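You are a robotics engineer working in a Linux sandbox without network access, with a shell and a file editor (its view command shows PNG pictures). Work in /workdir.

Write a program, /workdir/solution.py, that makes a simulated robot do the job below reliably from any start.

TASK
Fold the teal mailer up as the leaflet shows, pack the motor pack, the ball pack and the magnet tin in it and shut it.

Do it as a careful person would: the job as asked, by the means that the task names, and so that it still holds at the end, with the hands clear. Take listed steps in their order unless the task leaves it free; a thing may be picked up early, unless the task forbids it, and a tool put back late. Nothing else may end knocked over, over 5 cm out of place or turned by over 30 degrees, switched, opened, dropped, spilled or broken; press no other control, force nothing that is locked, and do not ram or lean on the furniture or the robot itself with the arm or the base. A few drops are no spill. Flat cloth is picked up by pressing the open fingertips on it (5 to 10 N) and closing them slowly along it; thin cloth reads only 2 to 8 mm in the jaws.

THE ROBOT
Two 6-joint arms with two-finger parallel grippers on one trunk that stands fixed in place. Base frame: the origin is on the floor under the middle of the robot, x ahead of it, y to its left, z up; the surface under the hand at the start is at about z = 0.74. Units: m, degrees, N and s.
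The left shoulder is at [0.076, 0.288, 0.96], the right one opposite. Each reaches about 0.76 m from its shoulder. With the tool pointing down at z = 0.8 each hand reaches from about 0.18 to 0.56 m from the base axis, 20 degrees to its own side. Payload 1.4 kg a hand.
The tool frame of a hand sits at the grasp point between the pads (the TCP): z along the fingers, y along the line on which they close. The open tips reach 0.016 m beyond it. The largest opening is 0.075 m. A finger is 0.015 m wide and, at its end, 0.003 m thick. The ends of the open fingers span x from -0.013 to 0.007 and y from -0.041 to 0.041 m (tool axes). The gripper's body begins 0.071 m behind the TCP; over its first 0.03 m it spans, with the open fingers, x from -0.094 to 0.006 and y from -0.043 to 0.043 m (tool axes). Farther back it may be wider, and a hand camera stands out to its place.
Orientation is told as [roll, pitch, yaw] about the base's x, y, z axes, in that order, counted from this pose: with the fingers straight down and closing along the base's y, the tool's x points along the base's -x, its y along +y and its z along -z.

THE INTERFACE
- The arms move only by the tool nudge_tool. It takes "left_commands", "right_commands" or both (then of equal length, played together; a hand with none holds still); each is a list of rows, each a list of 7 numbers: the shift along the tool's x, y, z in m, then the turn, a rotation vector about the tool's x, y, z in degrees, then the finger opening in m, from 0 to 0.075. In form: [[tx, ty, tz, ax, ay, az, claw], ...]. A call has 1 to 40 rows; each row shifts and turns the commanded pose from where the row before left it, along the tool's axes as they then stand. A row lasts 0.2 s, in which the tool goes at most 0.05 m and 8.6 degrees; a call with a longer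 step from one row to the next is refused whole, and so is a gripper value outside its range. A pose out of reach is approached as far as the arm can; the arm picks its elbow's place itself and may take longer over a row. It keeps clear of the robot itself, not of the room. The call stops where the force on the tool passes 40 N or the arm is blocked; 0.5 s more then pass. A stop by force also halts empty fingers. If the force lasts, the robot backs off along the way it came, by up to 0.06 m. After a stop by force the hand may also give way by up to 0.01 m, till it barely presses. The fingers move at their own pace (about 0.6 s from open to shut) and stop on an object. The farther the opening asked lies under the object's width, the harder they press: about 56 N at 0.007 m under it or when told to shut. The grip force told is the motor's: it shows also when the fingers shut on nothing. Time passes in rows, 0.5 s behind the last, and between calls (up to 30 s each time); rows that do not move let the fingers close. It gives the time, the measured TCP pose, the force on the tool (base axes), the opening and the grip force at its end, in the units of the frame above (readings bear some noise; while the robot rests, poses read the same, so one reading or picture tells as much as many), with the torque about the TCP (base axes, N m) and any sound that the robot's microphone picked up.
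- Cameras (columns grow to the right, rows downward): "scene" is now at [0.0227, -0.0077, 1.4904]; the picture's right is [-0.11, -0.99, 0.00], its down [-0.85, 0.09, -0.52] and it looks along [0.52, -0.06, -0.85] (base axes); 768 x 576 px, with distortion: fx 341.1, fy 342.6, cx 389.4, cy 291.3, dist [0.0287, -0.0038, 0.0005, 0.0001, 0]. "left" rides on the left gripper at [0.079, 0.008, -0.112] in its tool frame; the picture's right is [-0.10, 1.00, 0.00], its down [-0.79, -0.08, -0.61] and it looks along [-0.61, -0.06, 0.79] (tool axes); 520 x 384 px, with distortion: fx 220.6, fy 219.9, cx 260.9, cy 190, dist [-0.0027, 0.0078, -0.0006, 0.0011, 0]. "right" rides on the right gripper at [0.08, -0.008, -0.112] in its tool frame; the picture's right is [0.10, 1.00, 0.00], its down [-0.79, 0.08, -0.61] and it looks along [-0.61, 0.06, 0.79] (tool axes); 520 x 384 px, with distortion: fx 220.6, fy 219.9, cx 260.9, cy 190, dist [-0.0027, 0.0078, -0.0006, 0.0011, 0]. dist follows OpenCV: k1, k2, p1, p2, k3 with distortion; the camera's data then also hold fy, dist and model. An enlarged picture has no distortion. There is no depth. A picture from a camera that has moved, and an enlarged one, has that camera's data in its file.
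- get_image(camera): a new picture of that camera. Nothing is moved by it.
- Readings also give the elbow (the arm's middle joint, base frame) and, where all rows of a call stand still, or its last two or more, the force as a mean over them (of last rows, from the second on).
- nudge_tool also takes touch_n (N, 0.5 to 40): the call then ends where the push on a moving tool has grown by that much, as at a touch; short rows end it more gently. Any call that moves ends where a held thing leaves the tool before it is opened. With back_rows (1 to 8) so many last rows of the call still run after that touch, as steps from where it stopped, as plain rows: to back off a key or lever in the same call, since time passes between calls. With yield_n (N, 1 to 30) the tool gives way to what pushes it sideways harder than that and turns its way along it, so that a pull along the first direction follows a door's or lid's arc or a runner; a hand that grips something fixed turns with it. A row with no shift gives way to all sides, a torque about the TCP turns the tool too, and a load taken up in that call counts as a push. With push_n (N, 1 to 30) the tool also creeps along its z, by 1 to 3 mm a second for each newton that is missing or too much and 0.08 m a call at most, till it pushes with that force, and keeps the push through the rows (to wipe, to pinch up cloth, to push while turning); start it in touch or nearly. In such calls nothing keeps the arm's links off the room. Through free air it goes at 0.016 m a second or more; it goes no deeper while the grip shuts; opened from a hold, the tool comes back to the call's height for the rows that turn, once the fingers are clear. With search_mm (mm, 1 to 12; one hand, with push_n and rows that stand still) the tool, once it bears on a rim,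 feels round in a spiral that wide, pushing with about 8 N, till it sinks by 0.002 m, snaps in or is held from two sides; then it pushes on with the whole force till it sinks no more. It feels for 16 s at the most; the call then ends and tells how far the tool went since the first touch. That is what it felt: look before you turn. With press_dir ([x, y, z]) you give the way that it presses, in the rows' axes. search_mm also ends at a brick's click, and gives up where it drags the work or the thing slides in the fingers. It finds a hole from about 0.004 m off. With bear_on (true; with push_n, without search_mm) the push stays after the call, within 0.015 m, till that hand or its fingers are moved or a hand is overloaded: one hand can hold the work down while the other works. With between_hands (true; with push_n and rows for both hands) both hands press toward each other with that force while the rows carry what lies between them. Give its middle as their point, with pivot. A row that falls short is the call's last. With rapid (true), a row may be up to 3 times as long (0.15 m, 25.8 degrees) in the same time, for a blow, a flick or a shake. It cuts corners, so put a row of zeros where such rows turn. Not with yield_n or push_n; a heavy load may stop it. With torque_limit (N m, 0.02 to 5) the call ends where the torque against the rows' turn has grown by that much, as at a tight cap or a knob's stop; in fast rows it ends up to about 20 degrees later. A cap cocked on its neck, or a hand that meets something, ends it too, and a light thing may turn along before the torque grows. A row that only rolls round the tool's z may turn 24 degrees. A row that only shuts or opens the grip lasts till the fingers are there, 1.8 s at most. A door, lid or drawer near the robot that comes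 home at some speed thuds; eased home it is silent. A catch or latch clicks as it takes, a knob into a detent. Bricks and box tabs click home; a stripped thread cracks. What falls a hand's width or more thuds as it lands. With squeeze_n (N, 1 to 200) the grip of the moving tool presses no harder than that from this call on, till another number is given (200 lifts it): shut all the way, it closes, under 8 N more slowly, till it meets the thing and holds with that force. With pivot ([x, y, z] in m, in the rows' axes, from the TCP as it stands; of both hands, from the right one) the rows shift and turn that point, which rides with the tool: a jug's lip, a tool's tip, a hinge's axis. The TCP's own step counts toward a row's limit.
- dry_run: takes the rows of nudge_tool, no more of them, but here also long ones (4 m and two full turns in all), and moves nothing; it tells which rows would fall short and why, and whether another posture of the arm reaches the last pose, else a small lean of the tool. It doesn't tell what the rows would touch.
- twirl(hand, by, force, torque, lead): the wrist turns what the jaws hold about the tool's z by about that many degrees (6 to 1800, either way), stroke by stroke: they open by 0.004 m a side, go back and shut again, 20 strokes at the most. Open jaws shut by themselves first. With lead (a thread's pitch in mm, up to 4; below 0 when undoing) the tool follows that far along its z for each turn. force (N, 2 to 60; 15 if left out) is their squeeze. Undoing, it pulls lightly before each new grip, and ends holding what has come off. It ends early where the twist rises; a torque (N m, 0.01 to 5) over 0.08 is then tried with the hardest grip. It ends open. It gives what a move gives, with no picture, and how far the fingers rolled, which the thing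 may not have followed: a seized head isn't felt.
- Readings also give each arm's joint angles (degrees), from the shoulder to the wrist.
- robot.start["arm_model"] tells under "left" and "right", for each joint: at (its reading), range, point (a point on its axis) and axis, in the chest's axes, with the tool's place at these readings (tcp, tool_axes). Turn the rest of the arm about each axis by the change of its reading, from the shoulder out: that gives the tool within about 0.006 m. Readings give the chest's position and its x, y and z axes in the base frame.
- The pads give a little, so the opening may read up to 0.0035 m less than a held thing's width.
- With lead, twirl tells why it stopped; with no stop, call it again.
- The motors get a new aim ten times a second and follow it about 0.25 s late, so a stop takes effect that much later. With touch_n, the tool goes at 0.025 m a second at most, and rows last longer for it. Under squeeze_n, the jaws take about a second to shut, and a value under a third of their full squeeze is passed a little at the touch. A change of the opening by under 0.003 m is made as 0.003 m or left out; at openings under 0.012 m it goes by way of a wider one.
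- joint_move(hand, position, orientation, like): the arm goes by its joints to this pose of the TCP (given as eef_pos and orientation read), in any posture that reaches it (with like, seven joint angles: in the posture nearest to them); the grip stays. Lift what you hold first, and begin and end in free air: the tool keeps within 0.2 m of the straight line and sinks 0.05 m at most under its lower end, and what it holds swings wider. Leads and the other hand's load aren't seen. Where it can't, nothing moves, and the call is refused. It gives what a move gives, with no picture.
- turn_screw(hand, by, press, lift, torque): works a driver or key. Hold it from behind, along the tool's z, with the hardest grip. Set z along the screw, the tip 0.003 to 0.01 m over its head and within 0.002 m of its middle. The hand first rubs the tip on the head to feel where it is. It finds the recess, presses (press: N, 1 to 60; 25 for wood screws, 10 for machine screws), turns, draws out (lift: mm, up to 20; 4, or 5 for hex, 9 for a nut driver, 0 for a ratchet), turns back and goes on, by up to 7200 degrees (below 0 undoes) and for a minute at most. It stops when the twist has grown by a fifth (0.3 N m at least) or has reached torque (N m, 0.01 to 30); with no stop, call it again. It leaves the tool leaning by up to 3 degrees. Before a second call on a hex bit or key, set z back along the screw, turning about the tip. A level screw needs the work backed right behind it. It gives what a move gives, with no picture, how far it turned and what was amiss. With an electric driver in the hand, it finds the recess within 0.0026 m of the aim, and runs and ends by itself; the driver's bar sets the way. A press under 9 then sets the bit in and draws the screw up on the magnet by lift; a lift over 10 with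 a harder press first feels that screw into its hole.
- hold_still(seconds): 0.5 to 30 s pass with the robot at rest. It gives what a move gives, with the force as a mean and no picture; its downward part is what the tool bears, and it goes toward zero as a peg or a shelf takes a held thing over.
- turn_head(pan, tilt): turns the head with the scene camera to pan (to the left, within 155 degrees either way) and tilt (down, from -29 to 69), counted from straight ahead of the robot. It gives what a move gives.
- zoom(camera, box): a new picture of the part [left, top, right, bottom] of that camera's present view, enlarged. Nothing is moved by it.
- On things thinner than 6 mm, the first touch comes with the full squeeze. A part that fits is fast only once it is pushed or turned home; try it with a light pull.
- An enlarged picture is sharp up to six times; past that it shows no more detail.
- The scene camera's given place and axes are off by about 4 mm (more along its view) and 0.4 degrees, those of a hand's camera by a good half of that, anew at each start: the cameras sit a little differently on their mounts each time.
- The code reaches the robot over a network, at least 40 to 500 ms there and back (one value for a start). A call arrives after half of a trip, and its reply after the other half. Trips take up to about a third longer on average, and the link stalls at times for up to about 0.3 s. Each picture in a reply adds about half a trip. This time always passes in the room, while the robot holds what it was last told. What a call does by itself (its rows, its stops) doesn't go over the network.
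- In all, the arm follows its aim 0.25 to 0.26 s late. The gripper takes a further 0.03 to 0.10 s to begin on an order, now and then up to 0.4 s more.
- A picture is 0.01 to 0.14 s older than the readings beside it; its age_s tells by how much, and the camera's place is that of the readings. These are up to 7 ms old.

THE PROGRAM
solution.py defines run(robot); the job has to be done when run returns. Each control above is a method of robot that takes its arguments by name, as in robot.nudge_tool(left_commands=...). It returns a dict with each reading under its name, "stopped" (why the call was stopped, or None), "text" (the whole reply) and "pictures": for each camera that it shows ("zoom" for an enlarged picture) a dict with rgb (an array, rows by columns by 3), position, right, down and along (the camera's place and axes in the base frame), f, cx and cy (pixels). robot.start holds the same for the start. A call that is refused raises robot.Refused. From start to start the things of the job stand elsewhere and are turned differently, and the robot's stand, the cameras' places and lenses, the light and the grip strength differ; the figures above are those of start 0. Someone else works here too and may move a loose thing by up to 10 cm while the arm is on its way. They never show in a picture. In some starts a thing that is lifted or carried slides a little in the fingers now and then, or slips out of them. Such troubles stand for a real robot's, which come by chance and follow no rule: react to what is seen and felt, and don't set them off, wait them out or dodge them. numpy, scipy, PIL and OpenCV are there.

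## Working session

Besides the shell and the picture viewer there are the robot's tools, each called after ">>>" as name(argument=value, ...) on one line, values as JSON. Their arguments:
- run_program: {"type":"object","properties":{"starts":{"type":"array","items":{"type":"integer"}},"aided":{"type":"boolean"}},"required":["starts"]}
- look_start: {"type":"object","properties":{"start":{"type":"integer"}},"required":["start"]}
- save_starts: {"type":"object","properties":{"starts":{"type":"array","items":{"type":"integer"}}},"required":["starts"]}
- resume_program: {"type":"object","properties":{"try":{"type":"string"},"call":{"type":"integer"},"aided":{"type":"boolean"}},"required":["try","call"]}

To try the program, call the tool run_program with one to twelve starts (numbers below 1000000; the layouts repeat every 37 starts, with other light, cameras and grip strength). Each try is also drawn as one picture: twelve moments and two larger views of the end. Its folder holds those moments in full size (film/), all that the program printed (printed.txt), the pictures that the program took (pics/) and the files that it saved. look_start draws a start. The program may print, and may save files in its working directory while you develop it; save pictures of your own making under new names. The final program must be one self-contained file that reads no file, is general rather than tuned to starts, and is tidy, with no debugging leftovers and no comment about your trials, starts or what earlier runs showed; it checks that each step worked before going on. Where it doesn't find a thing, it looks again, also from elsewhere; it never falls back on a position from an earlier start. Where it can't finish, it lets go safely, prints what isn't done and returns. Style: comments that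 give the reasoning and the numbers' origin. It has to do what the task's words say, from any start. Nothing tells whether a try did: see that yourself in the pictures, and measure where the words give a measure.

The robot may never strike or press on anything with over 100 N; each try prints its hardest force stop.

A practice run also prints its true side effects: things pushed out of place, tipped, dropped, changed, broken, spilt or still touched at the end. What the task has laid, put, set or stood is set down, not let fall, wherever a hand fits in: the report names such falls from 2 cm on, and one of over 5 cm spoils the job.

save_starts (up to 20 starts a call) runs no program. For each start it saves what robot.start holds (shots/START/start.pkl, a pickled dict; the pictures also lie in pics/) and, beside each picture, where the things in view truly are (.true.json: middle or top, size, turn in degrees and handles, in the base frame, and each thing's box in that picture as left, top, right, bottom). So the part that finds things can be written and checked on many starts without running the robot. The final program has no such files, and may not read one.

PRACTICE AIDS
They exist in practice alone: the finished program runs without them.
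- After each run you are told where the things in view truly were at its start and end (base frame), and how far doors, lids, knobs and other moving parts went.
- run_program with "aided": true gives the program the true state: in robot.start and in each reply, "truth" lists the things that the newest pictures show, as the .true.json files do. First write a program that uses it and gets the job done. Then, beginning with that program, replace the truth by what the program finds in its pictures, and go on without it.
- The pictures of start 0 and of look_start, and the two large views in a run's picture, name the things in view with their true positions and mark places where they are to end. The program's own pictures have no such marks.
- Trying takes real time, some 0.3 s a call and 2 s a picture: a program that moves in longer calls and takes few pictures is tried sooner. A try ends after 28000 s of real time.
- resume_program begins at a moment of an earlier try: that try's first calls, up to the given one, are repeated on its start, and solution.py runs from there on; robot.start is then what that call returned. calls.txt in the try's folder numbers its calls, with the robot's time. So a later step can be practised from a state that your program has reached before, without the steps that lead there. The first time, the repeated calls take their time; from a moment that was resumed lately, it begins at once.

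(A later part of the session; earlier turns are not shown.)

```bash
cd /workdir; cat src/h_fold.py
```

```text
STAND = on_table(385, 0, 0)   # where both arms reach all round the standing box
UPRIGHT = 85.                 # a wall, ear or wing must rest at this angle at least, or the next flap jams on it


class Folder(Bench):
    """The folds. A crease that is held at an angle creeps, in about ten seconds, to a rest at 0.6 of that angle:
    what is to rest at 90 degrees has to be held at 150."""

    def flat_place(self):
        """Where the blank is to lie: its tuck clear of what stands behind, its front edge clear of the table's."""
        x = min(368., self.far_limit - 278 - 8)
        if -8 < x - 117 - self.table_edge < 14:
            x = self.table_edge + 117 - 8 if self.table_edge > 230 else self.table_edge + 117 + 14
        return on_table(x, 0, 0)

    def drag(self):
        """Slides the flat blank to its place under two fingertips that press on its side flaps."""
        start, end = table_pose(self.box), table_pose(self.flat_place())
        count = int(max(np.linalg.norm((end - start)[:2]) / 12, abs(end - start)[2] / 3)) + 2
        boxes = [on_table(*pose) for pose in np.linspace(start, end, count)]
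        axes = {hand: Way(frame(stance(22, 345, 330))).seen_from(BENCH, hand == 'left').T[:3, :3] for hand in HANDS}
        spots = {hand: [place(box, (SIDE[hand] * 135, 0, CARD)) for box in boxes] for hand in HANDS}
        self.rig.move({hand: [Way(at(axes[hand], spots[hand][0] + 90 * EZ))] for hand in HANDS})
        self.rig.move({hand: pressing(at(axes[hand], spots[hand][0], CORNER), 10) for hand in HANDS})
        aims = {hand: self.rig.where(hand)[:3, 3] + spots[hand][-1] - spots[hand][0] for hand in HANDS}
        self.rig.move({hand: [Way(at(axes[hand], b, CORNER), force=-10 * EZ + 4 * unit(b - a + 1e-9))
                              for a, b in zip(spots[hand], spots[hand][1:])] for hand in HANDS})
        for _ in range(2):   # the soft wrists trail; the tips stick to the card and so tell what is missing
            lags = {hand: (aims[hand] - self.rig.where(hand)[:3, 3]) * [1, 1, 0] for hand in HANDS}
            if 2 < max(map(np.linalg.norm, lags.values())) < 30:
                self.rig.move({hand: [self.rig.goal[hand].shifted(lags[hand], pace=5)] for hand in HANDS})
        self.rig.move({hand: lifting(at(axes[hand], spots[hand][-1], CORNER), 10, high=90) for hand in HANDS})
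        self.park()
        self.find_flat()

    def raise_bottom(self):
        """No finger gets under the flat card. So the back wall is held down, and all that lies before it is raised
        by its front edge, as a long lever; this creases the back wall and brings the front one within reach."""
        self.press_on(turn(-EX * 14) @ stance(30, 0, 0), (-15, 98))
        overhangs = place(self.box, front_edge({}))[0] < self.table_edge - 4
        if not overhangs and front_edge(self.folds)[2] < 9:
            self.catch_edge()
        else:
            self.lift_edge(18 if overhangs else min(18, front_edge(self.folds)[2] - 2))

    def catch_edge(self):
        """A fingertip pushes on the cut edge with 8 N, just off the table, and lifts it a little by friction."""
        R, corner = stance(35, 0, 0), (6, -thickness(0), 0)
        T = at(R, front_edge({}), corner)
        self.go({'right': [Way(frame(p=z * EZ - 4 * EY) @ T, pace=pace) for z, pace in ((100, 35), (40, 35), (5, 20), (-.5, 3))]})
        level = place(self.own('right', self.rig.where('right')), corner)[2] - self.rig.FLEX * self.rig.felt('right')[2]
        T = frame(p=level * EZ) @ T
        self.go({'right': ramp(T, 0, 0 * EY, 8 * EY) + [Way(frame(p=z * EZ) @ T, force=8 * EY) for z in np.linspace(0, .8, 6)]})

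        def lifted(a):
            push, lift = 8 * (cosd(a) * EY - sind(a) * EZ), 2.3 * min(a / 6, 1) * (sind(a) * EY + cosd(a) * EZ)
            return Way(at(R, front_edge({'bottom': a}) + (level + .8) * EZ, corner), force=push + lift)

        self.go({'right': [lifted(a) for a in (.3, .6, 1, 1.5, 2, 3, 4, 6, 8, 10, 12, 14, 16, 18, 20, 22, 24)]})
        self.rig.rest(7)
        down = [Way(lifted(a).T, force=push * EY) for a, push in ((20, 5), (16, 2), (12, 0))]
        self.go({'right': down + [down[-1].shifted(-15 * EY), down[-1].shifted((90, -15, 60))]})
        self.look({'bottom': (0, 30)})

    def lift_edge(self, overlap):
        """The side of a finger, reaching so far below the edge, carries it up and over to 98 degrees."""
        R, depth = turn(EX * 6) @ stance(35, 0, 0), overlap / cosd(35)
        first = np.degrees(np.arcsin(front_edge(self.folds)[2] / 171))

        def on_edge(a, push=0.):
            return Way(at(R, front_edge({'bottom': a}), (6, -thickness(depth), -depth)), force=push * EY + .8 * cosd(a) * (push > 0) * EZ)

        start = on_edge(first).shifted(-12 * EY)
        self.go({'right': [start.shifted(100 * EZ), start.shifted(25 * EZ), start.shifted(0 * EZ, 10), Way(on_edge(first).T, force=4 * EY, pace=4)]})
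        angles = np.r_[np.arange(first, first + 12, 2), np.arange(first + 12, 96, 5), 98]
        self.go({'right': [on_edge(a, np.interp(a, [15, 60, 90], [5, 2.6, 2.2])) for a in angles]})
        self.rig.rest(13)
        self.go({'right': [on_edge(a) for a in np.arange(90, 44, -5)] + [on_edge(45).shifted(by) for by in ((0, -20, 0), (60, -20, 50))]})
        self.idle('right')
        self.folds['bottom'] = 55.
        self.look({'bottom': (0, 80)})

    def fold_front(self):
        """Pinches the raised front wall and sets the bottom down again, against which the wall is then folded."""
        self.let_go()
        self.look()
        raised, grip = self.folds['bottom'], pinch((45, -82), 132)
        near = np.clip(place(self.box, (0, 278, 0))[0] + 25 - self.far_limit, 0, 20)   # the tuck must not catch behind

        def holding(bottom, front, force=0., back=0., gap=0.):
            return Way(frame(p=-back * EY) @ panel_frames({'bottom': bottom, 'front': front})['front'] @ grip, gap, -force * EZ, pace=15)

        first = self.folds['front']
        self.go({'right': [withdrawn(holding(raised, first, gap=30), 70), holding(raised, first, gap=30), holding(raised, first)]})
        if not 1 < self.rig.opening('right') < 6:
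            raise Trouble('the front wall is not between the fingers')
        self.folds.update(bottom=0., back=raised - 3, front=75.)
        self.go({'right': [holding(raised, first, back=near)]
                 + [holding(bottom, front, 4 * min(front / 20, 1), near) for bottom, front in through([(raised, first), (0, 90)], 13)]
                 + [holding(0, front, 7, back) for front, back in through([(90, near), (128, 0)], 8)]})
        self.rig.rest(12)
        self.go({'right': [holding(0, front, 2) for front in np.linspace(128, 78, 8)]})
        self.rig.jaws('right', 30)
        self.go({'right': [withdrawn(holding(0, 78, gap=30), 70)]})
        self.idle('right')
        self.look({'back': (0, 80), 'front': (0, 100)})

    def overbend(self, wall):
        """From 128 degrees on a wall's ears bear on the side flaps; pressed hard, they swing out and let it go on."""
        self.go({'right': [wall_way(wall, a, 54, np.interp(a, [128, 135, 140, 150], [280, 480, 630, 800]), drag=.7) for a in range(130, 151, 2)]})
        self.rig.rest(12)

    def stand_back(self):
        """Pushes the back wall over by the tuck, slides down the lid to the wall itself, and presses that."""
        self.press_on(stance(35, 0, 0), (192, 30))
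        first = self.folds['back']

        def by_tuck(a, torque):
            up = np.clip((a - 50) / 40, 0, 1)   # while the tuck lies low, the finger's side takes its edge
            return wall_way('back', a, 224 - 22 * up, torque, 22 * (1 - up))

        start = by_tuck(first, 0).shifted(12 * EY)
        self.go({'right': [Way(frame(start.T[:3, :3], (200, start.T[1, 3] - 40, start.T[2, 3] + 45))), start.shifted(35 * EZ), start]
                 + [by_tuck(a, min(280, 10 * (a - first))) for a in np.linspace(first, 122, 15)]})
        self.rig.rest(4)
        self.go({'right': [wall_way('back', a, r, 260, drag=.6) for a, r in through([(122, 202), (128, 54)], 15)]})
        self.overbend('back')
        self.go({'right': [wall_way('back', a, r, np.interp(a, [122, 140, 146], [0, 150, 400])) for a, r in through([(146, 54), (122, 200)], 12)]
                 + [wall_way('back', a, 200, 0) for a in np.linspace(115, 80, 6)]
                 + [wall_way('back', 80, 200, 0).shifted(by) for by in ((30, 0, 50), (180, -60, 50))]})
        self.idle('right')
        self.folds.update({'back': 92., 'left back ear': -27., 'right back ear': -27.})
        self.look({'back': (50, 105), 'left back ear': (-45, 10), 'right back ear': (-45, 10)})

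    def stand_front(self):
        self.press_on(stance(35, 0, 0), (192, 30))
        first = self.folds['front']
        start = wall_way('front', first - 10, 54, 0)
        self.go({'right': [start.shifted(60 * EZ), start] + [wall_way('front', a, 54, 4.6 * (a - first), drag=np.interp(a, [80, 110], [0, .7]))
                                                             for a in np.linspace(first, 126, 12)]})
        self.overbend('front')
        self.go({'right': [wall_way('front', a, 54, 3 * max(a - 90, 0)) for a in np.linspace(146, 78, 14)]
                 + [wall_way('front', 78, 54, 0).shifted(60 * EZ)]})
        self.idle('right')
        self.folds.update({'front': 89., 'left front ear': -15., 'right front ear': -15.})
        self.look({'front': (60, 105), 'left front ear': (-45, 10), 'right front ear': (-45, 10)})

    def swing(self, hand, flap, stances, point, force, first, last, seconds):
        """Pushes an ear or a wing round to the angle last, holds it there, and lets it spring back."""
        folds = self.folds_for(hand)

        def way(a, push, clear=0.):
            return pushing(folds, 'right ' + flap, a, keyed(stances, a), point, push, clear)

        start, back = way(first, 0, 11), .5 * last - 5
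        self.go({hand: [withdrawn(start, 70), start]
                 + [way(a, force * np.interp(a - first, [0, 12, 146], [.2, 1, .85])) for a in np.linspace(first, last, int((last - first) / 8))]})
        self.rig.rest(seconds)
        self.go({hand: [way(a, push) for a, push in through([(last, .75 * force), (back, 0)], 7)] + [withdrawn(way(back, 0), 90)]})
        self.folds[f'{hand} {flap}'] = .62 * last
        self.look({f'{hand} {flap}': (-40, 110)})

    def fold_ear(self, hand, wall):
        self.hold_front(OTHER[hand], STAND)
        first, point = self.folds[f'{hand} {wall} ear'], (131, 80 if wall == 'back' else -80)
        if wall == 'back' and first < 40:
            self.swing(hand, 'back ear', EAR_STANCES['behind'], point, 2.6, first, 105, 5)
        else:
            self.swing(hand, wall + ' ear', EAR_STANCES[wall], point, 2.6, first - 15 * (first > 40), 147, 9)

    def fold_side(self, hand):
        """The holder tips the box so that a finger gets under the side flap. That finger rolls the flap over the
        ears; then the jaws squeeze the double wall and push its tabs down into their slots."""
        other = OTHER[hand]
        self.hold_front(other, STAND)
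        held = panel_frames(self.folds)['front'] @ FRONT_GRIP
        held[:2, 3] = self.own(other, self.rig.where(other))[:2, 3]
        pivot = 100. if other in self.latched else 229.
        tipped = hinge(EY, pivot * EX, np.degrees(38 / (229 + pivot))) @ held   # lifts the flap's end by 38 mm
        R = keyed(SIDE_STANCES, 0)
        self.go({other: [Way(held), Way(tipped, pace=5)], hand: [Way(frame(R, (250, -6, 90)))]})
        self.go({hand: [Way(frame(R, (245, -6, 8))), Way(frame(R, (213, -6, 4)), pace=12)]})
        self.go({other: [Way(held, pace=5)] + ramp(held, 0, 0 * EZ, -12 * EZ)})
        self.go({hand: [side_way(a) for a in np.r_[np.arange(22, 91, 8.5), np.arange(100, 181, 10), np.arange(187, 230, 7)]]})
        self.go({hand: [astride(*key) for key in ((37, 30), (33, 22), (30, 18), (26, 18))]})
        self.go({hand: [Way(astride(10, 18).T, 0, pace=2)]})
        closed = self.rig.opening(hand) < 14   # three layers of card; more means that the flap has jammed
        if closed:
            self.go({hand: [Way(astride(10, 18).T, 0)] * 5}, squeeze_n=10)   # a light grip lets the inner wall slide down
            self.go({hand: [Way(astride(10, 10).T, 0, -10 * EZ, pace=2)]}, squeeze_n=10)
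        self.go({hand: [Way(astride(10, 14).T, max(26, self.rig.opening(hand) + 12))]}, squeeze_n=200)
        self.rig.move({hand: [withdrawn(self.rig.goal[hand], 80)]})
        self.idle(hand)
        self.folds.update({f'{hand} outer': 90., f'{hand} top': 80., f'{hand} inner': 99., f'{hand} front ear': 90., f'{hand} back ear': 90.})
        self.look({f'{hand} {name}': (0, 110) for name in ('outer', 'top', 'inner')} if not closed else {f'{hand} outer': (0, 110)})
        if self.folds[hand + ' outer'] > 86 and closed:
            self.latched.add(hand)

    def fold_wing(self, hand):
        self.hold_front(OTHER[hand], STAND)
        first = self.folds[hand + ' wing']
        self.swing(hand, 'wing', [(0, 40, -32, 0)], (126, 176), 4, first - 10 * (first > 20), 149, 9)
        self.idle(hand)

    def crease_tuck(self):
        """Softens the tuck's crease in a pinch, so that one fingertip can bend it later."""
        self.hold_front('right', STAND)
        back, lid, first = (self.folds[name] for name in ('back', 'lid', 'tuck'))

        def holding(give, tuck, gap=0., push=0.):
            T = panel_frames({'back': back, 'lid': lid - give, 'tuck': tuck})['tuck'] @ pinch((40, 246), 230, -1)
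            return Way(T, gap, push * EY, pace=8)

        self.go({'left': [withdrawn(holding(0, first, 30), 70), holding(0, first, 30), holding(0, first)]})
        if not 1 < self.rig.opening('left') < 6:
            raise Trouble('the tuck is not between the fingers')
        self.go({'left': [holding(a / 9, a, 0, min(a / 15, 1) * (3 + a / 45)) for a in np.linspace(first, 84, 14)]})
        self.rig.rest(8)
        self.go({'left': [holding(0, 50)]})
        self.rig.jaws('left', 30)
        self.go({'left': [withdrawn(holding(0, 50, 30), 70)]})
        self.idle('left')
        self.folds['tuck'] = 48.
        self.look({'tuck': (0, 80)})

    def shut(self):
        """The jaws keep the tuck bent well under the lid while they roll the lid down, till the tuck's edge is behind
        the front wall. Then the front finger lets go and the rear one presses the lid home."""
        self.let_go()
        self.look()
        bent, first = 113., self.folds['tuck']
        gap, lean = corner_grip(bent)
        start = corner_way(0, first, 56, lean + 10)
        self.go({'right': [start.shifted((30, 0, 40)), start.shifted(8 * EZ), start]
                 + [corner_way(lid, tuck, 56, lean + 10, push) for lid, tuck, push in through([(0, first, 0), (7, 75, 2.6), (6, 95, 4.2), (0, bent, 5.5)], 15)]})
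        self.go({'right': [corner_way(10, bent, gap, lean + 10, 5, 3)]})
        self.rig.rest(3)
        self.go({'right': [corner_way(lid, bent, gap, lean + lid, 4, 3.5) for lid in np.linspace(13, 64, 20)]})
        self.go({'right': [corner_way(lid, bent, gap + 3, tilt, 0, 3, True) for lid, tilt in through([(64, lean + 64), (68, 15), (76, 5)], 10)]})
        self.press_lid(76)

    def press_lid(self, first):
        self.go({'right': [corner_way(lid, 90, 56, 0, 0, push, True) for lid, push in through([(first, 3), (88, 4), (91, 7)], 10)]})
        self.rig.rest(10)
        last = corner_way(90, 90, 56, 0, about_lid=True)
        self.go({'right': [last, last.shifted(8 * EZ, 3), last.shifted(70 * EZ)]})
        self.idle('right')
        self.rig.rest(5)
        self.folds.update(lid=90., tuck=88.)
        self.look()
```

```bash
cd /workdir; cat src/i_pack.py src/j_job.py; cat dev/dev.py
```

```text
LEAN = 32.   # toward the robot while a thing is set into the box, or the wrist would land on the upright lid


class Packer(Folder):
    """Finds, moves and packs the things."""

    def __init__(self, robot):
        super().__init__(robot)
        self.seen = {}        # where the things lie that are not yet packed
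        self.packed = set()

    def find_things(self):
        """With the hands parked: each thing is found in the whole picture, and then measured in a close-up."""
        whole = self.eyes.whole('scene')
        self.seen, self.packed = {}, set()
        for thing in THINGS:
            seen = find_thing(whole, thing)
            if seen is not None:
                around = np.array([(*(seen.place + by), 0) for by in (-60, 60)])
                seen = find_thing(self.eyes.close_up(around), thing)
            if seen is None:
                raise Trouble(f'the {thing.name} is not to be seen')
            if self.latched and (np.abs(place(inv(self.box), (*seen.place, 0))[:2]) < (88, 52)).all():
                self.packed.add(thing)
            else:
                self.seen[thing] = seen

    def room(self, point):
        """How far a point of the table stays from what the blank and the hands sweep while it is folded."""
        if len(self.latched) == 2:
            return np.linalg.norm(np.maximum(np.abs(place(inv(self.box), (*point, 0))[:2]) - (100, 56), 0))
        here, flat = table_pose(self.box), table_pose(self.flat_place())
        boxes = [on_table(*pose) for pose in np.linspace(here, flat, 6)]
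        swept = [place(box, FLAT_RIM[:, 0]) for box in boxes]
        swept += [place(STAND, [(x, y, 0) for x in range(-290, 291, 10) for y in range(-70, 61, 10)])]
        return np.linalg.norm(np.concatenate(swept)[:, :2] - point, axis=1).min()

    def in_the_way(self):
        return [thing for thing, seen in self.seen.items() if self.room(seen.place) < thing.size[0] / 2 + 10]

    def ease(self, hand, T, thing):
        """How well that hand can work at T: the least of its joints' margins (degrees) and its clearances (mm)."""
        blocks = ROBOT + [(frame(p=(*seen.place, 0)), (-30, -30, 0), (30, 30, 12)) for other, seen in self.seen.items() if other != thing]
        if self.latched:
            blocks += [(self.box, (-100, -56, 0), (100, 56, 65)), (self.box, (-142, 45, 0), (142, 65, 232))]
        ease = clearance(T, blocks)
        return ease if ease < 0 else min(ease, self.rig.comfort(hand, T), self.rig.comfort(hand, frame(p=70 * EZ) @ T))

    @staticmethod
    def grasp(point, bearing, lean):
        """Fingers across a thing whose length lies along that bearing of the table, their tips 3 mm off the table."""
        T = at(stance(lean, bearing, bearing), (0, 0, 3), CORNER)
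        T[:2, 3] = point
        return T

    def best_grasp(self, thing, seen, leans):
        """The ease, the hand, the bearing and the lean of the best grasp."""
        bearings = range(0, 360, 20) if is_round(thing) else (seen.bearing, seen.bearing + 180)
        hands = [hand for hand in HANDS if SIDE[hand] * seen.place[1] < 60]
        return max((min(self.ease(hand, self.grasp(seen.place, bearing, lean), thing), 25), hand, bearing, lean)
                   for hand in hands for bearing in bearings for lean in leans)

    def pick(self, thing, hand, bearing, lean):
        """Takes a thing, after a look from close by: it may have been moved while the arm was on its way."""
        seen = self.seen[thing]
        T, gap = self.grasp(seen.place, bearing, lean), seen.width + 26
        self.rig.move({hand: [Way(frame(p=z * EZ) @ T, gap) for z in (130, 60)]})
        now = find_thing(self.eyes.whole(hand), thing)
        if now is None or np.linalg.norm(now.place - seen.place) > 12 or (abs(sind(now.bearing - seen.bearing)) > .25 and not is_round(thing)):
            raise Trouble(f'the {thing.name} is not where it was')
        T = self.grasp((seen.place + now.place) / 2, bearing, lean)
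        self.rig.move({hand: [Way(frame(p=25 * EZ) @ T, gap), Way(T, gap, pace=10)]})
        self.rig.jaws(hand, 0, 25)   # firm enough for 100 g, and harmless to card
        if abs(self.rig.opening(hand) - seen.width) > 5:
            raise Trouble(f'the {thing.name} is not between the fingers')
        del self.seen[thing]
        return T

    def set_down(self, hand, ways, T):
        """Carries the held thing along the ways and lowers it till it bears; the fingers open just enough."""
        self.rig.move({hand: ways + [Way(frame(p=z * EZ) @ T, pace=pace) for z, pace in ((10, 15), (-1, 4))]}, carrying=True)
        gap = self.rig.opening(hand) + 8
        if gap < 20:
            raise Trouble('the thing has slipped out of the fingers')
        self.rig.jaws(hand, gap)
        return gap

    def move_aside(self, thing):
        """Lays a thing where it is out of the way, and so that it can be taken for packing."""
        seen = self.seen[thing]
        options = []
        spots = [np.array([x, y * np.sign(seen.place[1])]) for x in np.arange(self.table_edge + 70, 570, 30) for y in range(200, 450, 30)]
        for spot in sorted(spots, key=lambda spot: np.linalg.norm(spot - seen.place)):
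            if self.room(spot) < 70 or any(np.linalg.norm(spot - other.place) < 100 for t, other in self.seen.items() if t != thing):
                continue
            for lean in (LEAN, 16, 0):
                ease, hand, bearing, _ = self.best_grasp(thing, seen, [lean])
                for new in (180 - 15 * SIDE[hand] * k for k in (0, 2, -1)):
                    ends = (self.ease(hand, self.grasp(spot, new, end), thing) for end in (lean, LEAN))
                    options.append((min(ease, *ends), hand, bearing, lean, tuple(spot), new))
            if max(options)[0] > 12:
                break
        if not options or max(options)[0] < 2:
            raise Trouble(f'the {thing.name} cannot be reached')
        _, hand, bearing, lean, spot, new = max(options)
        start, end = self.pick(thing, hand, bearing, lean), self.grasp(spot, new, lean)
        gap = self.set_down(hand, [Way(frame(p=28 * EZ) @ T, pace=pace) for T, pace in ((start, 8), (end, 20))], end)
        self.rig.move({hand: [Way(frame(p=z * EZ) @ end, gap, pace=pace) for z, pace in ((25, 10), (110, 35))]})
        self.park()
        self.find_things()

    def pack(self, thing):
        ease, hand, bearing, _ = self.best_grasp(thing, self.seen[thing], [LEAN])
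        if ease < 6:
            return self.move_aside(thing)
        start = self.pick(thing, hand, bearing, LEAN)
        # Next to a side wall the hand rolls inward, as the fingers are thick at the height of the wall's top.
        roll = -8 * thing.slot / 50
        T = frame(turn(EY * roll), (thing.slot, 0, CARD + abs(roll) * .3)) @ self.grasp((0, 0), 270, LEAN)
        beside = [Way(frame(p=(SIDE[hand] * x - thing.slot, -8, z)) @ T, pace=25) for x, z in ((215, 28), (170, 85))]
        above = Way(frame(p=(-thing.slot * .15, -4, 80)) @ T, pace=20)
        ways = [Way(frame(p=28 * EZ) @ start, pace=8)] + [way.seen_from(self.box) for way in beside + [above]]
        gap = self.set_down(hand, ways, self.box @ T)
        out = [Way(frame(p=(-thing.slot * .05, 0, 25)) @ T, gap, pace=10), Way(above.T, gap).shifted((0, -6, 30))]
        self.rig.move({hand: [way.seen_from(self.box) for way in out]})
        self.park()
        self.look()
        self.find_things()


class Job(Packer):
    def next_step(self):
        """What the state of the work calls for: its name, how often it may be tried, a method and its arguments."""
        folds = self.folds
        if folds['back'] < 20:
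            if folds['bottom'] < 3 and not self.presser:
                if self.in_the_way():
                    return 'clear the table', 8, self.move_aside, self.in_the_way()[0]
                shift, turned = apart(self.box, self.flat_place())
                if shift > 7 or turned > 2:
                    return 'lay the mailer straight', 6, self.drag
            if folds['bottom'] < 35:
                return 'raise the bottom', 8, self.raise_bottom
            return 'fold the front wall', 3, self.fold_front
        if not self.latched:
            if folds['back'] < UPRIGHT:
                return 'stand the back wall up', 3, self.stand_back
            if folds['front'] < UPRIGHT:
                return 'stand the front wall up', 3, self.stand_front
        for hand in ('right', 'left'):
            for wall in ('back', 'front'):
                if hand not in self.latched and folds[f'{hand} {wall} ear'] < UPRIGHT:
                    return f'fold the {hand} {wall} ear in', 5, self.fold_ear, hand, wall
        for hand in HANDS:
            if hand not in self.latched:
                return f'fold the {hand} side', 3, self.fold_side, hand
        if folds['lid'] < 20:
            if self.holder and not self.packed:
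                return 'find the things', 3, self.survey
            for thing in THINGS:
                if thing not in self.packed:
                    return f'pack the {thing.name}', 6, self.pack, thing
        for hand in ('right', 'left'):
            if folds[hand + ' wing'] < UPRIGHT:
                return f'fold the {hand} wing in', 3, self.fold_wing, hand
        if folds['tuck'] < 38:
            return 'crease the tuck', 3, self.crease_tuck
        if folds['lid'] < 86:
            return 'shut the lid', 3, self.shut
        return None

    def survey(self):
        self.let_go()
        self.park()
        self.look()
        self.find_things()

    def recover(self):
        """After a step that went wrong nothing is taken for granted."""
        self.clear_hands()
        if self.folds['back'] < 20 and self.folds['bottom'] < 3:
            self.find_flat()
        self.look_anew()
        if self.folds['lid'] < 20:
            self.find_things()

    def work(self):
        tries = Counter()
        while (step := self.next_step()) is not None:
            name, limit, method, *arguments = step
            tries[name] += 1
            if tries[name] > limit:
                raise Trouble(f'could not {name}')
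            try:
                method(*arguments)
            except Trouble as trouble:
                print(f'{name}: {trouble}')
                self.recover()


# ---------------------------------------------------------------- development harness
import pickle,zlib,base64,traceback,time,sys
np.set_printoptions(precision=1,suppress=True,linewidth=220)
SHORT={'bottom':'R','front':'F','back':'B','lid':'LID','tuck':'TK'}
for _s in ('left','right'):
    for _n,_k in (('front ear','FE'),('back ear','BE'),('wing','W'),('outer','O'),('top','T'),('inner','I')): SHORT[f'{_s} {_n}']=_s[0].upper()+_k
def _nm(n): return n[12:].replace('wall top','top').replace(' wall','').replace('lid wing','wing').replace(' flap','')
LOG=open('log.txt','w',buffering=1)
def log(*a): print(*a,file=LOG)
class Spy:
    def __init__(s,robot): s._r=robot; s.start=robot.start; s.n=0; s.ang={}; s.tb=None; s.items={}; s.fresh=set(); s.eat(robot.start); s.pic=0
    def eat(s,r):
        s.fresh=set()
        for t in r.get('truth',[]):
            if t['name']=='teal mailer': s.tb=(np.array(t['centre'])*1000,t['yaw']+90,t['tilt']); s.fresh.add('box')
            elif 'now' in t: s.ang[_nm(t['name'])]=t['now']; s.fresh.add(_nm(t['name']))
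            elif 'centre' in t: s.items[t['name']]=t
    def __getattr__(s,k):
        f=getattr(s._r,k)
        if not callable(f) or k=='Refused': return f
        def g(*a,**kw):
            s.n+=1; r=f(*a,**kw)
            if k in('zoom','get_image'): s.eat(r)
            extra=[l for l in r['text'].split('\n') if not l.startswith(('time_s','left_','right_','chest','head')) and l.strip() and 'joints allow' not in l and not l.startswith('stops so far')]
            if k not in('zoom','get_image') and extra: log('   !!',s.n,' '.join(extra)[:200])
            return r
        return g
_move=Rig.move
def _logged(rig,plans,**o):
    try: _move(rig,plans,**o)
    finally:
        s=DEV[0]; f=sys._getframe(1)
        while f.f_code.co_name in('go','jaws','idle','park','<dictcomp>') : f=f.f_back
        t='     %s:%d #%d'%(f.f_code.co_name,f.f_lineno,rig.robot.n)
        for h in plans:
            T=s.own(h,rig.where(h)); G=s.own(h,rig.goal[h].T); F=s.box[:3,:3].T@rig.felt(h)*([-1,1,1] if h=='left' else 1)
            t+=' | %s %s e%s f%s'%(h[0],T[:3,3].round().astype(int),T[:3,3]-G[:3,3],F.round().astype(int))
            if rig.goal[h].gap>0 or rig.opening(h)>1: t+=' g%.1f'%rig.opening(h)
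        log(re.sub(r'\[ +','[',re.sub(r'(?<=\S)  +',' ',t)))
Rig.move=_logged; DEV=[None]
class Dev(Job):
    def report(s,tag):
        spy=s.rig.robot; t='  ~%s #%d box %s'%(tag,spy.n,table_pose(s.box))
        if 'box' in spy.fresh: t+=' true-est %s tilt %s'%(np.r_[spy.tb[0][:2],spy.tb[1]]-table_pose(s.box),spy.tb[2])
        tr=dict(spy.ang); fresh=set(spy.fresh)
        if s.folds['back']<20 and 'back' in fresh: tr['bottom']=tr['back']; tr['back']=0; fresh.add('bottom')
        for n in SHORT:
            if n in s.loose() and (abs(s.folds[n])>2.5 or abs(tr.get(n,0))>2.5 and n in fresh):
                t+=' %s %.0f'%(SHORT[n],s.folds[n])+('(%.0f!)'%tr[n] if n in fresh and abs(tr[n]-s.folds[n])>3.5 else '')
        log(re.sub(r'\[ +','[',re.sub(r'(?<=\S)  +',' ',t)))
    def look(s,*a,**k):
        try: e=super().look(*a,**k)
        except Trouble: s.report('LOOKFAIL'); raise
        s.report('%d/%d'%e.support(s.box,s.folds)); return e
    def find_flat(s): super().find_flat(); s.report('flat')
    def calibrate(s): z=super().calibrate(); log('cal',z,'table',s.table_edge,s.far_limit)
    def find_things(s):
        super().find_things(); log('  things',' | '.join('%s %s %.0f m%.1f'%(t.name[:4],v.place.round(),v.bearing,v.misfit)+('' if t.name not in s.rig.robot.items else ' d%s'%(np.array(s.rig.robot.items[t.name]['centre'][:2])*1000-v.place).round()) for t,v in s.seen.items()),'packed',[(t.name[:4],place(inv(s.box),np.array(s.rig.robot.items[t.name]['centre'])*1000-[0,0,740]).round() if t.name in s.rig.robot.items else '') for t in s.packed])
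    def recover(s): log('RECOVER',traceback.format_exc().strip().split('\n')[-1]); super().recover()
    def next_step(s):
        step=super().next_step(); log('STEP',step and step[0],'#%d'%s.rig.robot.n,'t=%.0f'%s.rig.reply['time_s']); s.save('s%03d'%s.rig.robot.n)
        if step and STOP and re.search(STOP,step[0]): return None
        return step
    def save(s,name):
        spy=s.rig.robot; st=dict(rig={k:v for k,v in s.rig.__dict__.items() if k not in('robot','reply')},reply={k:v for k,v in s.rig.reply.items() if k!='pictures'},
            job={k:v for k,v in s.__dict__.items() if k not in('rig','eyes')},scene={**s.eyes.scene.lens,'rgb':None},err=s.eyes.scene_error,spy=(spy.n,spy.ang,spy.tb,spy.items),blanks=s.eyes.blanks,
            sightings=[({**v.__dict__,'rgb':None,'lens':None},*r) for v,*r in s.eyes.sightings])
        st['rig']['arms']={h:a.__dict__ for h,a in s.rig.arms.items()}; st['rig']['goal']={h:g.__dict__ for h,g in s.rig.goal.items()}
        st['job']['seen']={t.name:tuple(v) for t,v in s.seen.items()}; st['job']['packed']=[t.name for t in s.packed]
        open(name+'.state','wb').write(base64.b64encode(zlib.compress(pickle.dumps(st))))
    @classmethod
    def load(c,spy,blob):
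        st=pickle.loads(zlib.decompress(base64.b64decode(blob))); s=c.__new__(c); s.__dict__.update(st['job'])
        def mk(k,d): o=k.__new__(k); o.__dict__.update(d); return o
        N={t.name:t for t in THINGS}; s.seen={N[k]:Seen(*v) for k,v in s.seen.items()}; s.packed={N[k] for k in s.packed}
        s.rig=mk(Rig,st['rig']); s.rig.robot=spy; s.rig.reply=st['reply']
        s.rig.arms={h:mk(Arm,d) for h,d in s.rig.arms.items()}; s.rig.goal={h:mk(Way,d) for h,d in s.rig.goal.items()}
        s.eyes=mk(Eyes,dict(rig=s.rig,robot=spy,scene=View({**st['scene'],'rgb':np.zeros((576,768,3),np.uint8)}),scene_error=st['err'],sightings=[(mk(View,v),*r) for v,*r in st['sightings']],blanks=st['blanks']))
        spy.n,spy.ang,spy.tb,spy.items=st['spy']; return s
def run(robot):
    spy=Spy(robot); s=DEV[0]=Dev.load(spy,STATE) if STATE else Dev(spy); t=time.time()
    try:
        if not STATE: s.calibrate(); s.find_things()
        s.work(); print('DONE')
    except Exception: log(traceback.format_exc()); print(traceback.format_exc()[-300:])
    log('END #%d real %.0f s'%(spy.n,time.time()-t))
```

```bash
cd /workdir; cat src/c_see.py src/c_track.py
```

```text
class View:
    """A picture with its camera; pose has the picture's right, its down and the line of sight as axes."""

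    def __init__(self, picture):
        self.rgb, self.lens = picture['rgb'], picture
        R = Rotation.from_matrix(np.c_[picture['right'], picture['down'], picture['along']]).as_matrix()
        self.told = frame(R, np.array(picture['position']) * 1000 - TABLE * EZ)
        self.pose = self.told

    def pixels(self, points, pose=None):
        pose = self.pose if pose is None else pose
        local = (np.asarray(points, float) - pose[:3, 3]) @ pose[:3, :3]
        depth = np.maximum(local[..., 2], 1.)
        x, y = local[..., 0] / depth, local[..., 1] / depth
        if self.lens.get('dist') is not None:
            k1, k2, p1, p2, _ = self.lens['dist']
            r = np.minimum(x * x + y * y, 4)   # the polynomial holds only inside the picture
            g = 1 + k1 * r + k2 * r * r
            x, y = x * g + 2 * p1 * x * y + p2 * (r + 2 * x * x), y * g + p1 * (r + 2 * y * y) + 2 * p2 * x * y
        return np.stack([x * self.lens['f'] + self.lens['cx'], y * self.lens.get('fy', self.lens['f']) + self.lens['cy']], -1)

    def inside(self, u, border=3):
        return (u > border).all(-1) & (u < np.array(self.rgb.shape[1::-1]) - 1 - border).all(-1)

    def on_plane(self, u, z):
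        """Roughly where a pixel lies at height z; the lens's distortion is left out."""
        ray = self.pose[:3, :3] @ [(u[0] - self.lens['cx']) / self.lens['f'], (u[1] - self.lens['cy']) / self.lens['f'], 1]
        return self.pose[:3, 3] + ray * (z - self.pose[2, 3]) / min(ray[2], -.05)

    def from_above(self, xs, ys, z):
        """The picture laid out on a level plane: rows go with xs, columns with ys."""
        x, y = np.meshgrid(xs, ys, indexing='ij')
        u = self.pixels(np.stack([x, y, np.full(x.shape, z)], -1)).astype(np.float32)
        return cv2.remap(self.rgb, u[..., 0], u[..., 1], cv2.INTER_LINEAR)


def tealness(rgb):
    """About 70 on the card, near 0 on its dark cut edges and on the robot, below 0 on wood."""
    rgb = rgb.astype(np.float32)
    return (rgb[..., 1] + rgb[..., 2]) / 2 - rgb[..., 0]


def on_table(x, y, yaw):
    """Frame of the box; at yaw 0 its front faces the robot."""
    return frame(turn(EZ * (yaw - 90)), (x, y, 0))


def table_pose(box):
    return np.array([box[0, 3], box[1, 3], np.degrees(np.arctan2(box[0, 0], -box[1, 0]))])


def rim_samples(outline, spacing):
    """Points along a polygon, with its direction and its outward normal there."""
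    ahead = np.roll(outline, -1, 0)
    winding = np.sign(np.sum(outline[:, 0] * ahead[:, 1] - outline[:, 1] * ahead[:, 0]))
    rows = []
    for a, b in zip(outline, ahead):
        count = int(np.linalg.norm(b - a) / spacing)
        d = unit(b - a)
        rows += [[*(a + (b - a) * (i + .5) / count), 0, *d, 0, d[1] * winding, -d[0] * winding, 0] for i in range(count)]
    return np.array(rows).reshape(-1, 3, 3)


def in_panel(name, points):
    """Which points, given in the flat blank's X and Y, lie in that panel."""
    a = PANELS[name][3]
    b = np.roll(a, -1, 0)
    x, y = points[..., :1], points[..., 1:2]
    rise = np.where(b[:, 1] == a[:, 1], 1e-9, b[:, 1] - a[:, 1])
    return (((a[:, 1] > y) != (b[:, 1] > y)) & (x < a[:, 0] + (y - a[:, 1]) * (b[:, 0] - a[:, 0]) / rise)).sum(-1) % 2 == 1


def flat_rim():
    """The flat blank's rim on its top face, and which of those samples belong to the four slots."""
    rim = np.concatenate([rim_samples(panel[3], 4) for panel in PANELS.values()])
    beyond = rim[:, 0] + 4 * rim[:, 2]
    tabs = (np.abs(rim[:, 0, 0]) > 228) & (np.abs(np.abs(rim[:, 0, 1]) - 28.5) < 13)
    rim = rim[~np.any([in_panel(name, beyond) for name in PANELS], 0) & ~tabs]
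    slot = np.array([(-2.6, -11.6), (2.6, -11.6), (2.6, 11.6), (-2.6, 11.6)])
    slots = np.concatenate([rim_samples(slot + (x, y), 3) for x in (-91.6, 91.6) for y in (-28.4, 28.4)])
    samples = np.r_[rim, slots * [[1], [1], [-1]]]
    samples[:, 0, 2] = CARD
    return samples, np.arange(len(samples)) >= len(rim)


FLAT_RIM, IS_SLOT = flat_rim()
ARM_LENGTH = 150.   # in a camera's pose, a turn is weighed as the shift it makes this far away


def find_card(view, folds, near, yaws):
    """The box's frame, by matching the card's silhouette on the table at each of these turns; and the share of it
    that is seen as teal. The silhouette is drawn as it would look at the place near."""
    cell, eye = 5., view.pose[:3, 3]
    xs, ys = np.arange(-100, 1050, cell), np.arange(-700, 700, cell)
    teal = (tealness(view.from_above(xs, ys, 0)) > 20).astype(np.float32)
    best = (-np.inf,)
    for yaw in yaws:
        shape = np.zeros((131, 131), np.uint8)
        for name, F in panel_frames(folds).items():
            outline = PANELS[name][3]
            rays = place(on_table(*near, yaw) @ F, np.c_[outline, np.full(len(outline), CARD)]) - eye
            corners = (eye - rays * eye[2] / rays[:, 2:])[:, :2] - near
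            cv2.fillPoly(shape, [np.int32((corners[:, ::-1] / cell + 65) * 16)], 1, shift=4)
        border = cv2.dilate(shape, np.ones((7, 7), np.uint8)) - shape
        _, score, _, (j, i) = cv2.minMaxLoc(cv2.matchTemplate(teal, shape.astype(np.float32) - border, cv2.TM_CCORR))
        best = max(best, (score / shape.sum(), xs[i + 65], ys[j + 65], yaw))
    return on_table(*best[1:]), best[0]


def edge_offsets(image, u, normal, reach, level, blocked):
    """How far from each pixel u, along its normal, the image falls most steeply, and whether it clearly does."""
    steps = np.arange(-reach - 1.5, reach + 1.6, .5)
    at = (u[:, None] + normal[:, None] * steps[:, None]).transpose(2, 0, 1)[::-1]
    values = map_coordinates(image, at, order=1, mode='nearest')
    fall = (values[:, :-4] - values[:, 4:]) * (map_coordinates(blocked, at[..., 2:-2], order=0, cval=1) == 0)
    steps = steps[2:-2]
    j = np.clip(np.argmax(fall * (1 - .3 * np.abs(steps) / reach), 1), 1, len(steps) - 2)
    before, peak, after = (fall[np.arange(len(j)), j + k] for k in (-1, 0, 1))
    offset = steps[j] + .5 * np.clip((before - after) / np.minimum(2 * (before - 2 * peak + after), -1e-6), -1, 1)
    return offset, (peak > .25 * level) & (before > 0) & (after > 0)


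def nudged(pose, x):
    return frame(turn(np.degrees(x[3:] / ARM_LENGTH)) @ pose[:3, :3], pose[:3, 3] + x[:3])


def sight_blank(view, pose, reaches):
    """The camera's pose over the flat blank, refined from a guess by the blank's edges. Gives it with the square
    root of its information matrix, or None where too few edges fit."""
    teal = cv2.GaussianBlur(tealness(view.rgb), (0, 0), .7)
    if (teal > 25).mean() < .02:
        return None
    level = np.median(teal[teal > 25])
    teal = np.clip(teal, 0, level)
    black = ((view.rgb.max(-1) < 95) & (teal < 12)).astype(np.uint8)   # the grippers; cut edges are too thin to count
    blocked = cv2.dilate(cv2.morphologyEx(black, cv2.MORPH_OPEN, np.ones((9, 9), np.uint8)), np.ones((9, 9), np.uint8))
    for reach in reaches:
        seen = view.inside(view.pixels(FLAT_RIM[:, 0], pose)) & ((FLAT_RIM[:, 0] - pose[:3, 3]) @ pose[:3, 2] > 20)
        points, along, outward = FLAT_RIM[seen & ~(IS_SLOT & (reach > 5))].transpose(1, 0, 2)
        if len(points) < 60:
            return None
        u = view.pixels(points, pose)
        normal = (view.pixels(points + .1 * along, pose) - u)[:, ::-1] * [1, -1]
        normal *= np.sign(np.sum(normal * (view.pixels(points + .1 * outward, pose) - u), 1))[:, None]
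        normal /= np.linalg.norm(normal, axis=1)[:, None] + 1e-12
        offset, clear = edge_offsets(teal, u, normal, reach, level, blocked)
        J = np.stack([np.sum((view.pixels(points, nudged(pose, .01 * e)) - u) * normal, 1) / .01 for e in np.eye(6)], 1)
        weight = clear * 1.
        for _ in range(6):
            information = J.T @ (J * weight[:, None]) + np.eye(6) * (2 if reach > 5 else .01)
            x = np.linalg.solve(information, J.T @ (weight * offset))
            weight = clear / (1 + ((offset - J @ x) / (reach / 4 + .1)) ** 2) ** 2
        pose = nudged(pose, x)
    if np.sum(weight > .25) < max(50, .4 * len(points)):
        return None
    # However sharp the fit, the arms follow their model only to about a third of a millimetre.
    spread = .6 * np.linalg.inv(information) + np.diag([.3] * 3 + [.25] * 3) ** 2
    return pose, np.linalg.cholesky(np.linalg.inv(spread)).T


NAMES = list(PANELS)


def card_rim():
    """Samples of every line at which teal may end, the panel of each, and which are cut edges and which print."""
    rims = [rim_samples(PANELS[name][3], 4) for name in NAMES]
    printed = rim_samples(np.array(both_sides([(71, 128.8), (76.7, 134.5), (76.7, 208), (71, 213.8)])), 4)
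    rim = np.concatenate(rims + [printed * [[1], [1], [-1]]])   # the white frame on the outside of the lid
    owner = np.concatenate([np.full(len(r), i) for i, r in enumerate(rims)] + [np.full(len(printed), NAMES.index('lid'))])
    cut = ~np.any([in_panel(name, rim[:, 0] + .5 * rim[:, 2]) for name in NAMES], 0)
    return rim, owner, cut, np.arange(len(rim)) >= len(rim) - len(printed)


RIM, OWNER, IS_CUT, IS_PRINT = card_rim()


def carried_by(name):
    """Which rim samples move when that panel's crease is folded."""
    moves = OWNER == NAMES.index(name)
    for child in NAMES:
        if PANELS[child][0] == name:
            moves = moves | carried_by(child)
    return moves


def first_hit(frames, eye, points):
    """How far before each point the line of sight meets the card (mm); -inf where it never does."""
    ahead = np.full(len(points), -np.inf)
    for name, F in zip(NAMES, frames):
        start, ray = place(inv(F), eye), (points - eye) @ F[:3, :3]
        t = (np.clip(start[2], 0, CARD) - start[2]) / np.where(ray[:, 2] == 0, 1e-9, ray[:, 2])
        hit = in_panel(name, start + t[:, None] * ray) & (t > 0)
        ahead[hit] = np.maximum(ahead, (1 - t) * np.linalg.norm(ray, axis=1))[hit]
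    return ahead


class Edges:
    """Fits the folded card to one picture, by the places where teal ends: its outline, and its dark cut edges."""

    def __init__(self, view):
        self.view, self.eye = view, view.pose[:3, 3]
        rgb = cv2.GaussianBlur(view.rgb.astype(np.float32), (0, 0), .7)
        chroma = tealness(rgb) / (rgb.sum(-1) / 3 + 25)   # the same in shadow and in light
        self.level = np.median(chroma[chroma > .25]) if (chroma > .25).any() else 1.
        self.teal = np.clip(chroma / self.level, 0, 1)
        grey = ((np.abs(chroma) < .25 * self.level) & (rgb.max(-1) < 130)).astype(np.uint8)   # the grippers
        self.blocked = cv2.dilate(cv2.morphologyEx(grey, cv2.MORPH_OPEN, np.ones((11, 11), np.uint8)), np.ones((5, 5), np.uint8))
        self.scale = view.lens['f'] / self.eye[2] * .85   # pixels per mm

    def rim(self, box, folds):
        """The frames of the panels, and the rim's samples on the faces that are turned to the camera."""
        frames = box @ np.array(list(panel_frames(folds).values()))
        upper = np.einsum('ni,ni->n', self.eye - frames[:, :3, 3], frames[:, :3, 2]) > CARD / 2
        samples = np.einsum('nij,nkj->nki', frames[OWNER, :3, :3], RIM)
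        samples[:, 0] += frames[OWNER, :3, 3] + CARD * (upper[OWNER] & ~IS_PRINT)[:, None] * frames[OWNER, :3, 2]
        return frames, samples

    def search(self, box, folds, reach, among=True):
        """The samples that ought to show as an edge, their normals in the picture, how far along these an edge is
        (pixels), and whether it clearly is."""
        frames, samples = self.rim(box, folds)
        u = self.view.pixels(samples[:, 0])
        chosen = np.flatnonzero(among & self.view.inside(u, 6))
        chosen = chosen[self.blocked[tuple(u[chosen, ::-1].astype(int).T)] == 0]
        points, along, outward = samples[chosen].transpose(1, 0, 2)
        back = (self.eye - points) / np.linalg.norm(self.eye - points, axis=1)[:, None]
        across = np.cross(along, back)
        size = np.linalg.norm(across, axis=1)
        across *= (np.sign(np.sum(across * outward, 1)) / (size + 1e-9))[:, None]
        hidden = first_hit(frames, self.eye, points + 2 * across), first_hit(frames, self.eye, points - outward)
        cut_shows = IS_CUT[chosen] & (np.sum(outward * back, 1) > .45)
        shows = (size > .4) & (np.maximum(*hidden) < 2.5) & (cut_shows | IS_PRINT[chosen] | np.isinf(hidden[0]))
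        chosen, points, along = chosen[shows], points[shows], along[shows]
        normal = (self.view.pixels(points + .1 * along) - u[chosen])[:, ::-1] * [1, -1]
        normal *= np.sign(np.sum(normal * (self.view.pixels(points + .1 * across[shows]) - u[chosen]), 1))[:, None]
        normal /= np.linalg.norm(normal, axis=1)[:, None] + 1e-12
        return (chosen, normal, *edge_offsets(self.teal, u[chosen], normal, reach * self.scale, 1., self.blocked))

    def support(self, box, folds, among=True, reach=1.5):
        """How many samples lie on an edge, and how many ought to."""
        _, _, offset, clear = self.search(box, folds, reach + 1, among)
        return np.sum(clear * np.exp(-(offset / (reach * self.scale)) ** 2)), len(offset)

    def fit(self, box, folds, spreads, reaches):
        """Refines the box's place and the angles of the creases in spreads, which tells how far off each may be."""
        def state(x):
            return on_table(*x[:3]), {**folds, **dict(zip(spreads, x[3:]))}

        def pixels(x, chosen):
            return self.view.pixels(self.rim(*state(x))[1][chosen, 0])

        start = np.r_[table_pose(box), [folds[name] for name in spreads]]
        x, prior = start, 10 / np.r_[20, 20, 8, list(spreads.values())] ** 2
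        for reach in reaches:
            chosen, normal, offset, clear = self.search(*state(x), reach)
            u = pixels(x, chosen)
            J = np.stack([np.sum((pixels(x + .01 * e, chosen) - u) * normal, 1) / .01 for e in np.eye(len(x))], 1) / self.scale
            offset, weight = offset / self.scale, clear * 1.
            stiff = prior * (1 + reach)
            for _ in range(6):
                step = np.linalg.solve(J.T @ (J * weight[:, None]) + np.diag(stiff), J.T @ (weight * offset) + stiff * (start - x) / (1 + reach))
                weight = clear / (1 + ((offset - J @ step) / (reach / 4 + .2)) ** 2) ** 2
            x = x + step
        return state(x)

    def scan(self, box, folds, name, low, high):
        """The angle of that crease at which most of what it carries lies on edges."""
        among = carried_by(name)
        lever = np.ptp(RIM[among, 0] @ np.cross(PANELS[name][1], EZ))

        def score(angle):
            found, due = self.support(box, {**folds, name: angle}, among, 2.5)
            return found - .25 * due
        return max([folds[name], *np.arange(low, high, np.degrees(3 / lever))], key=score)
```

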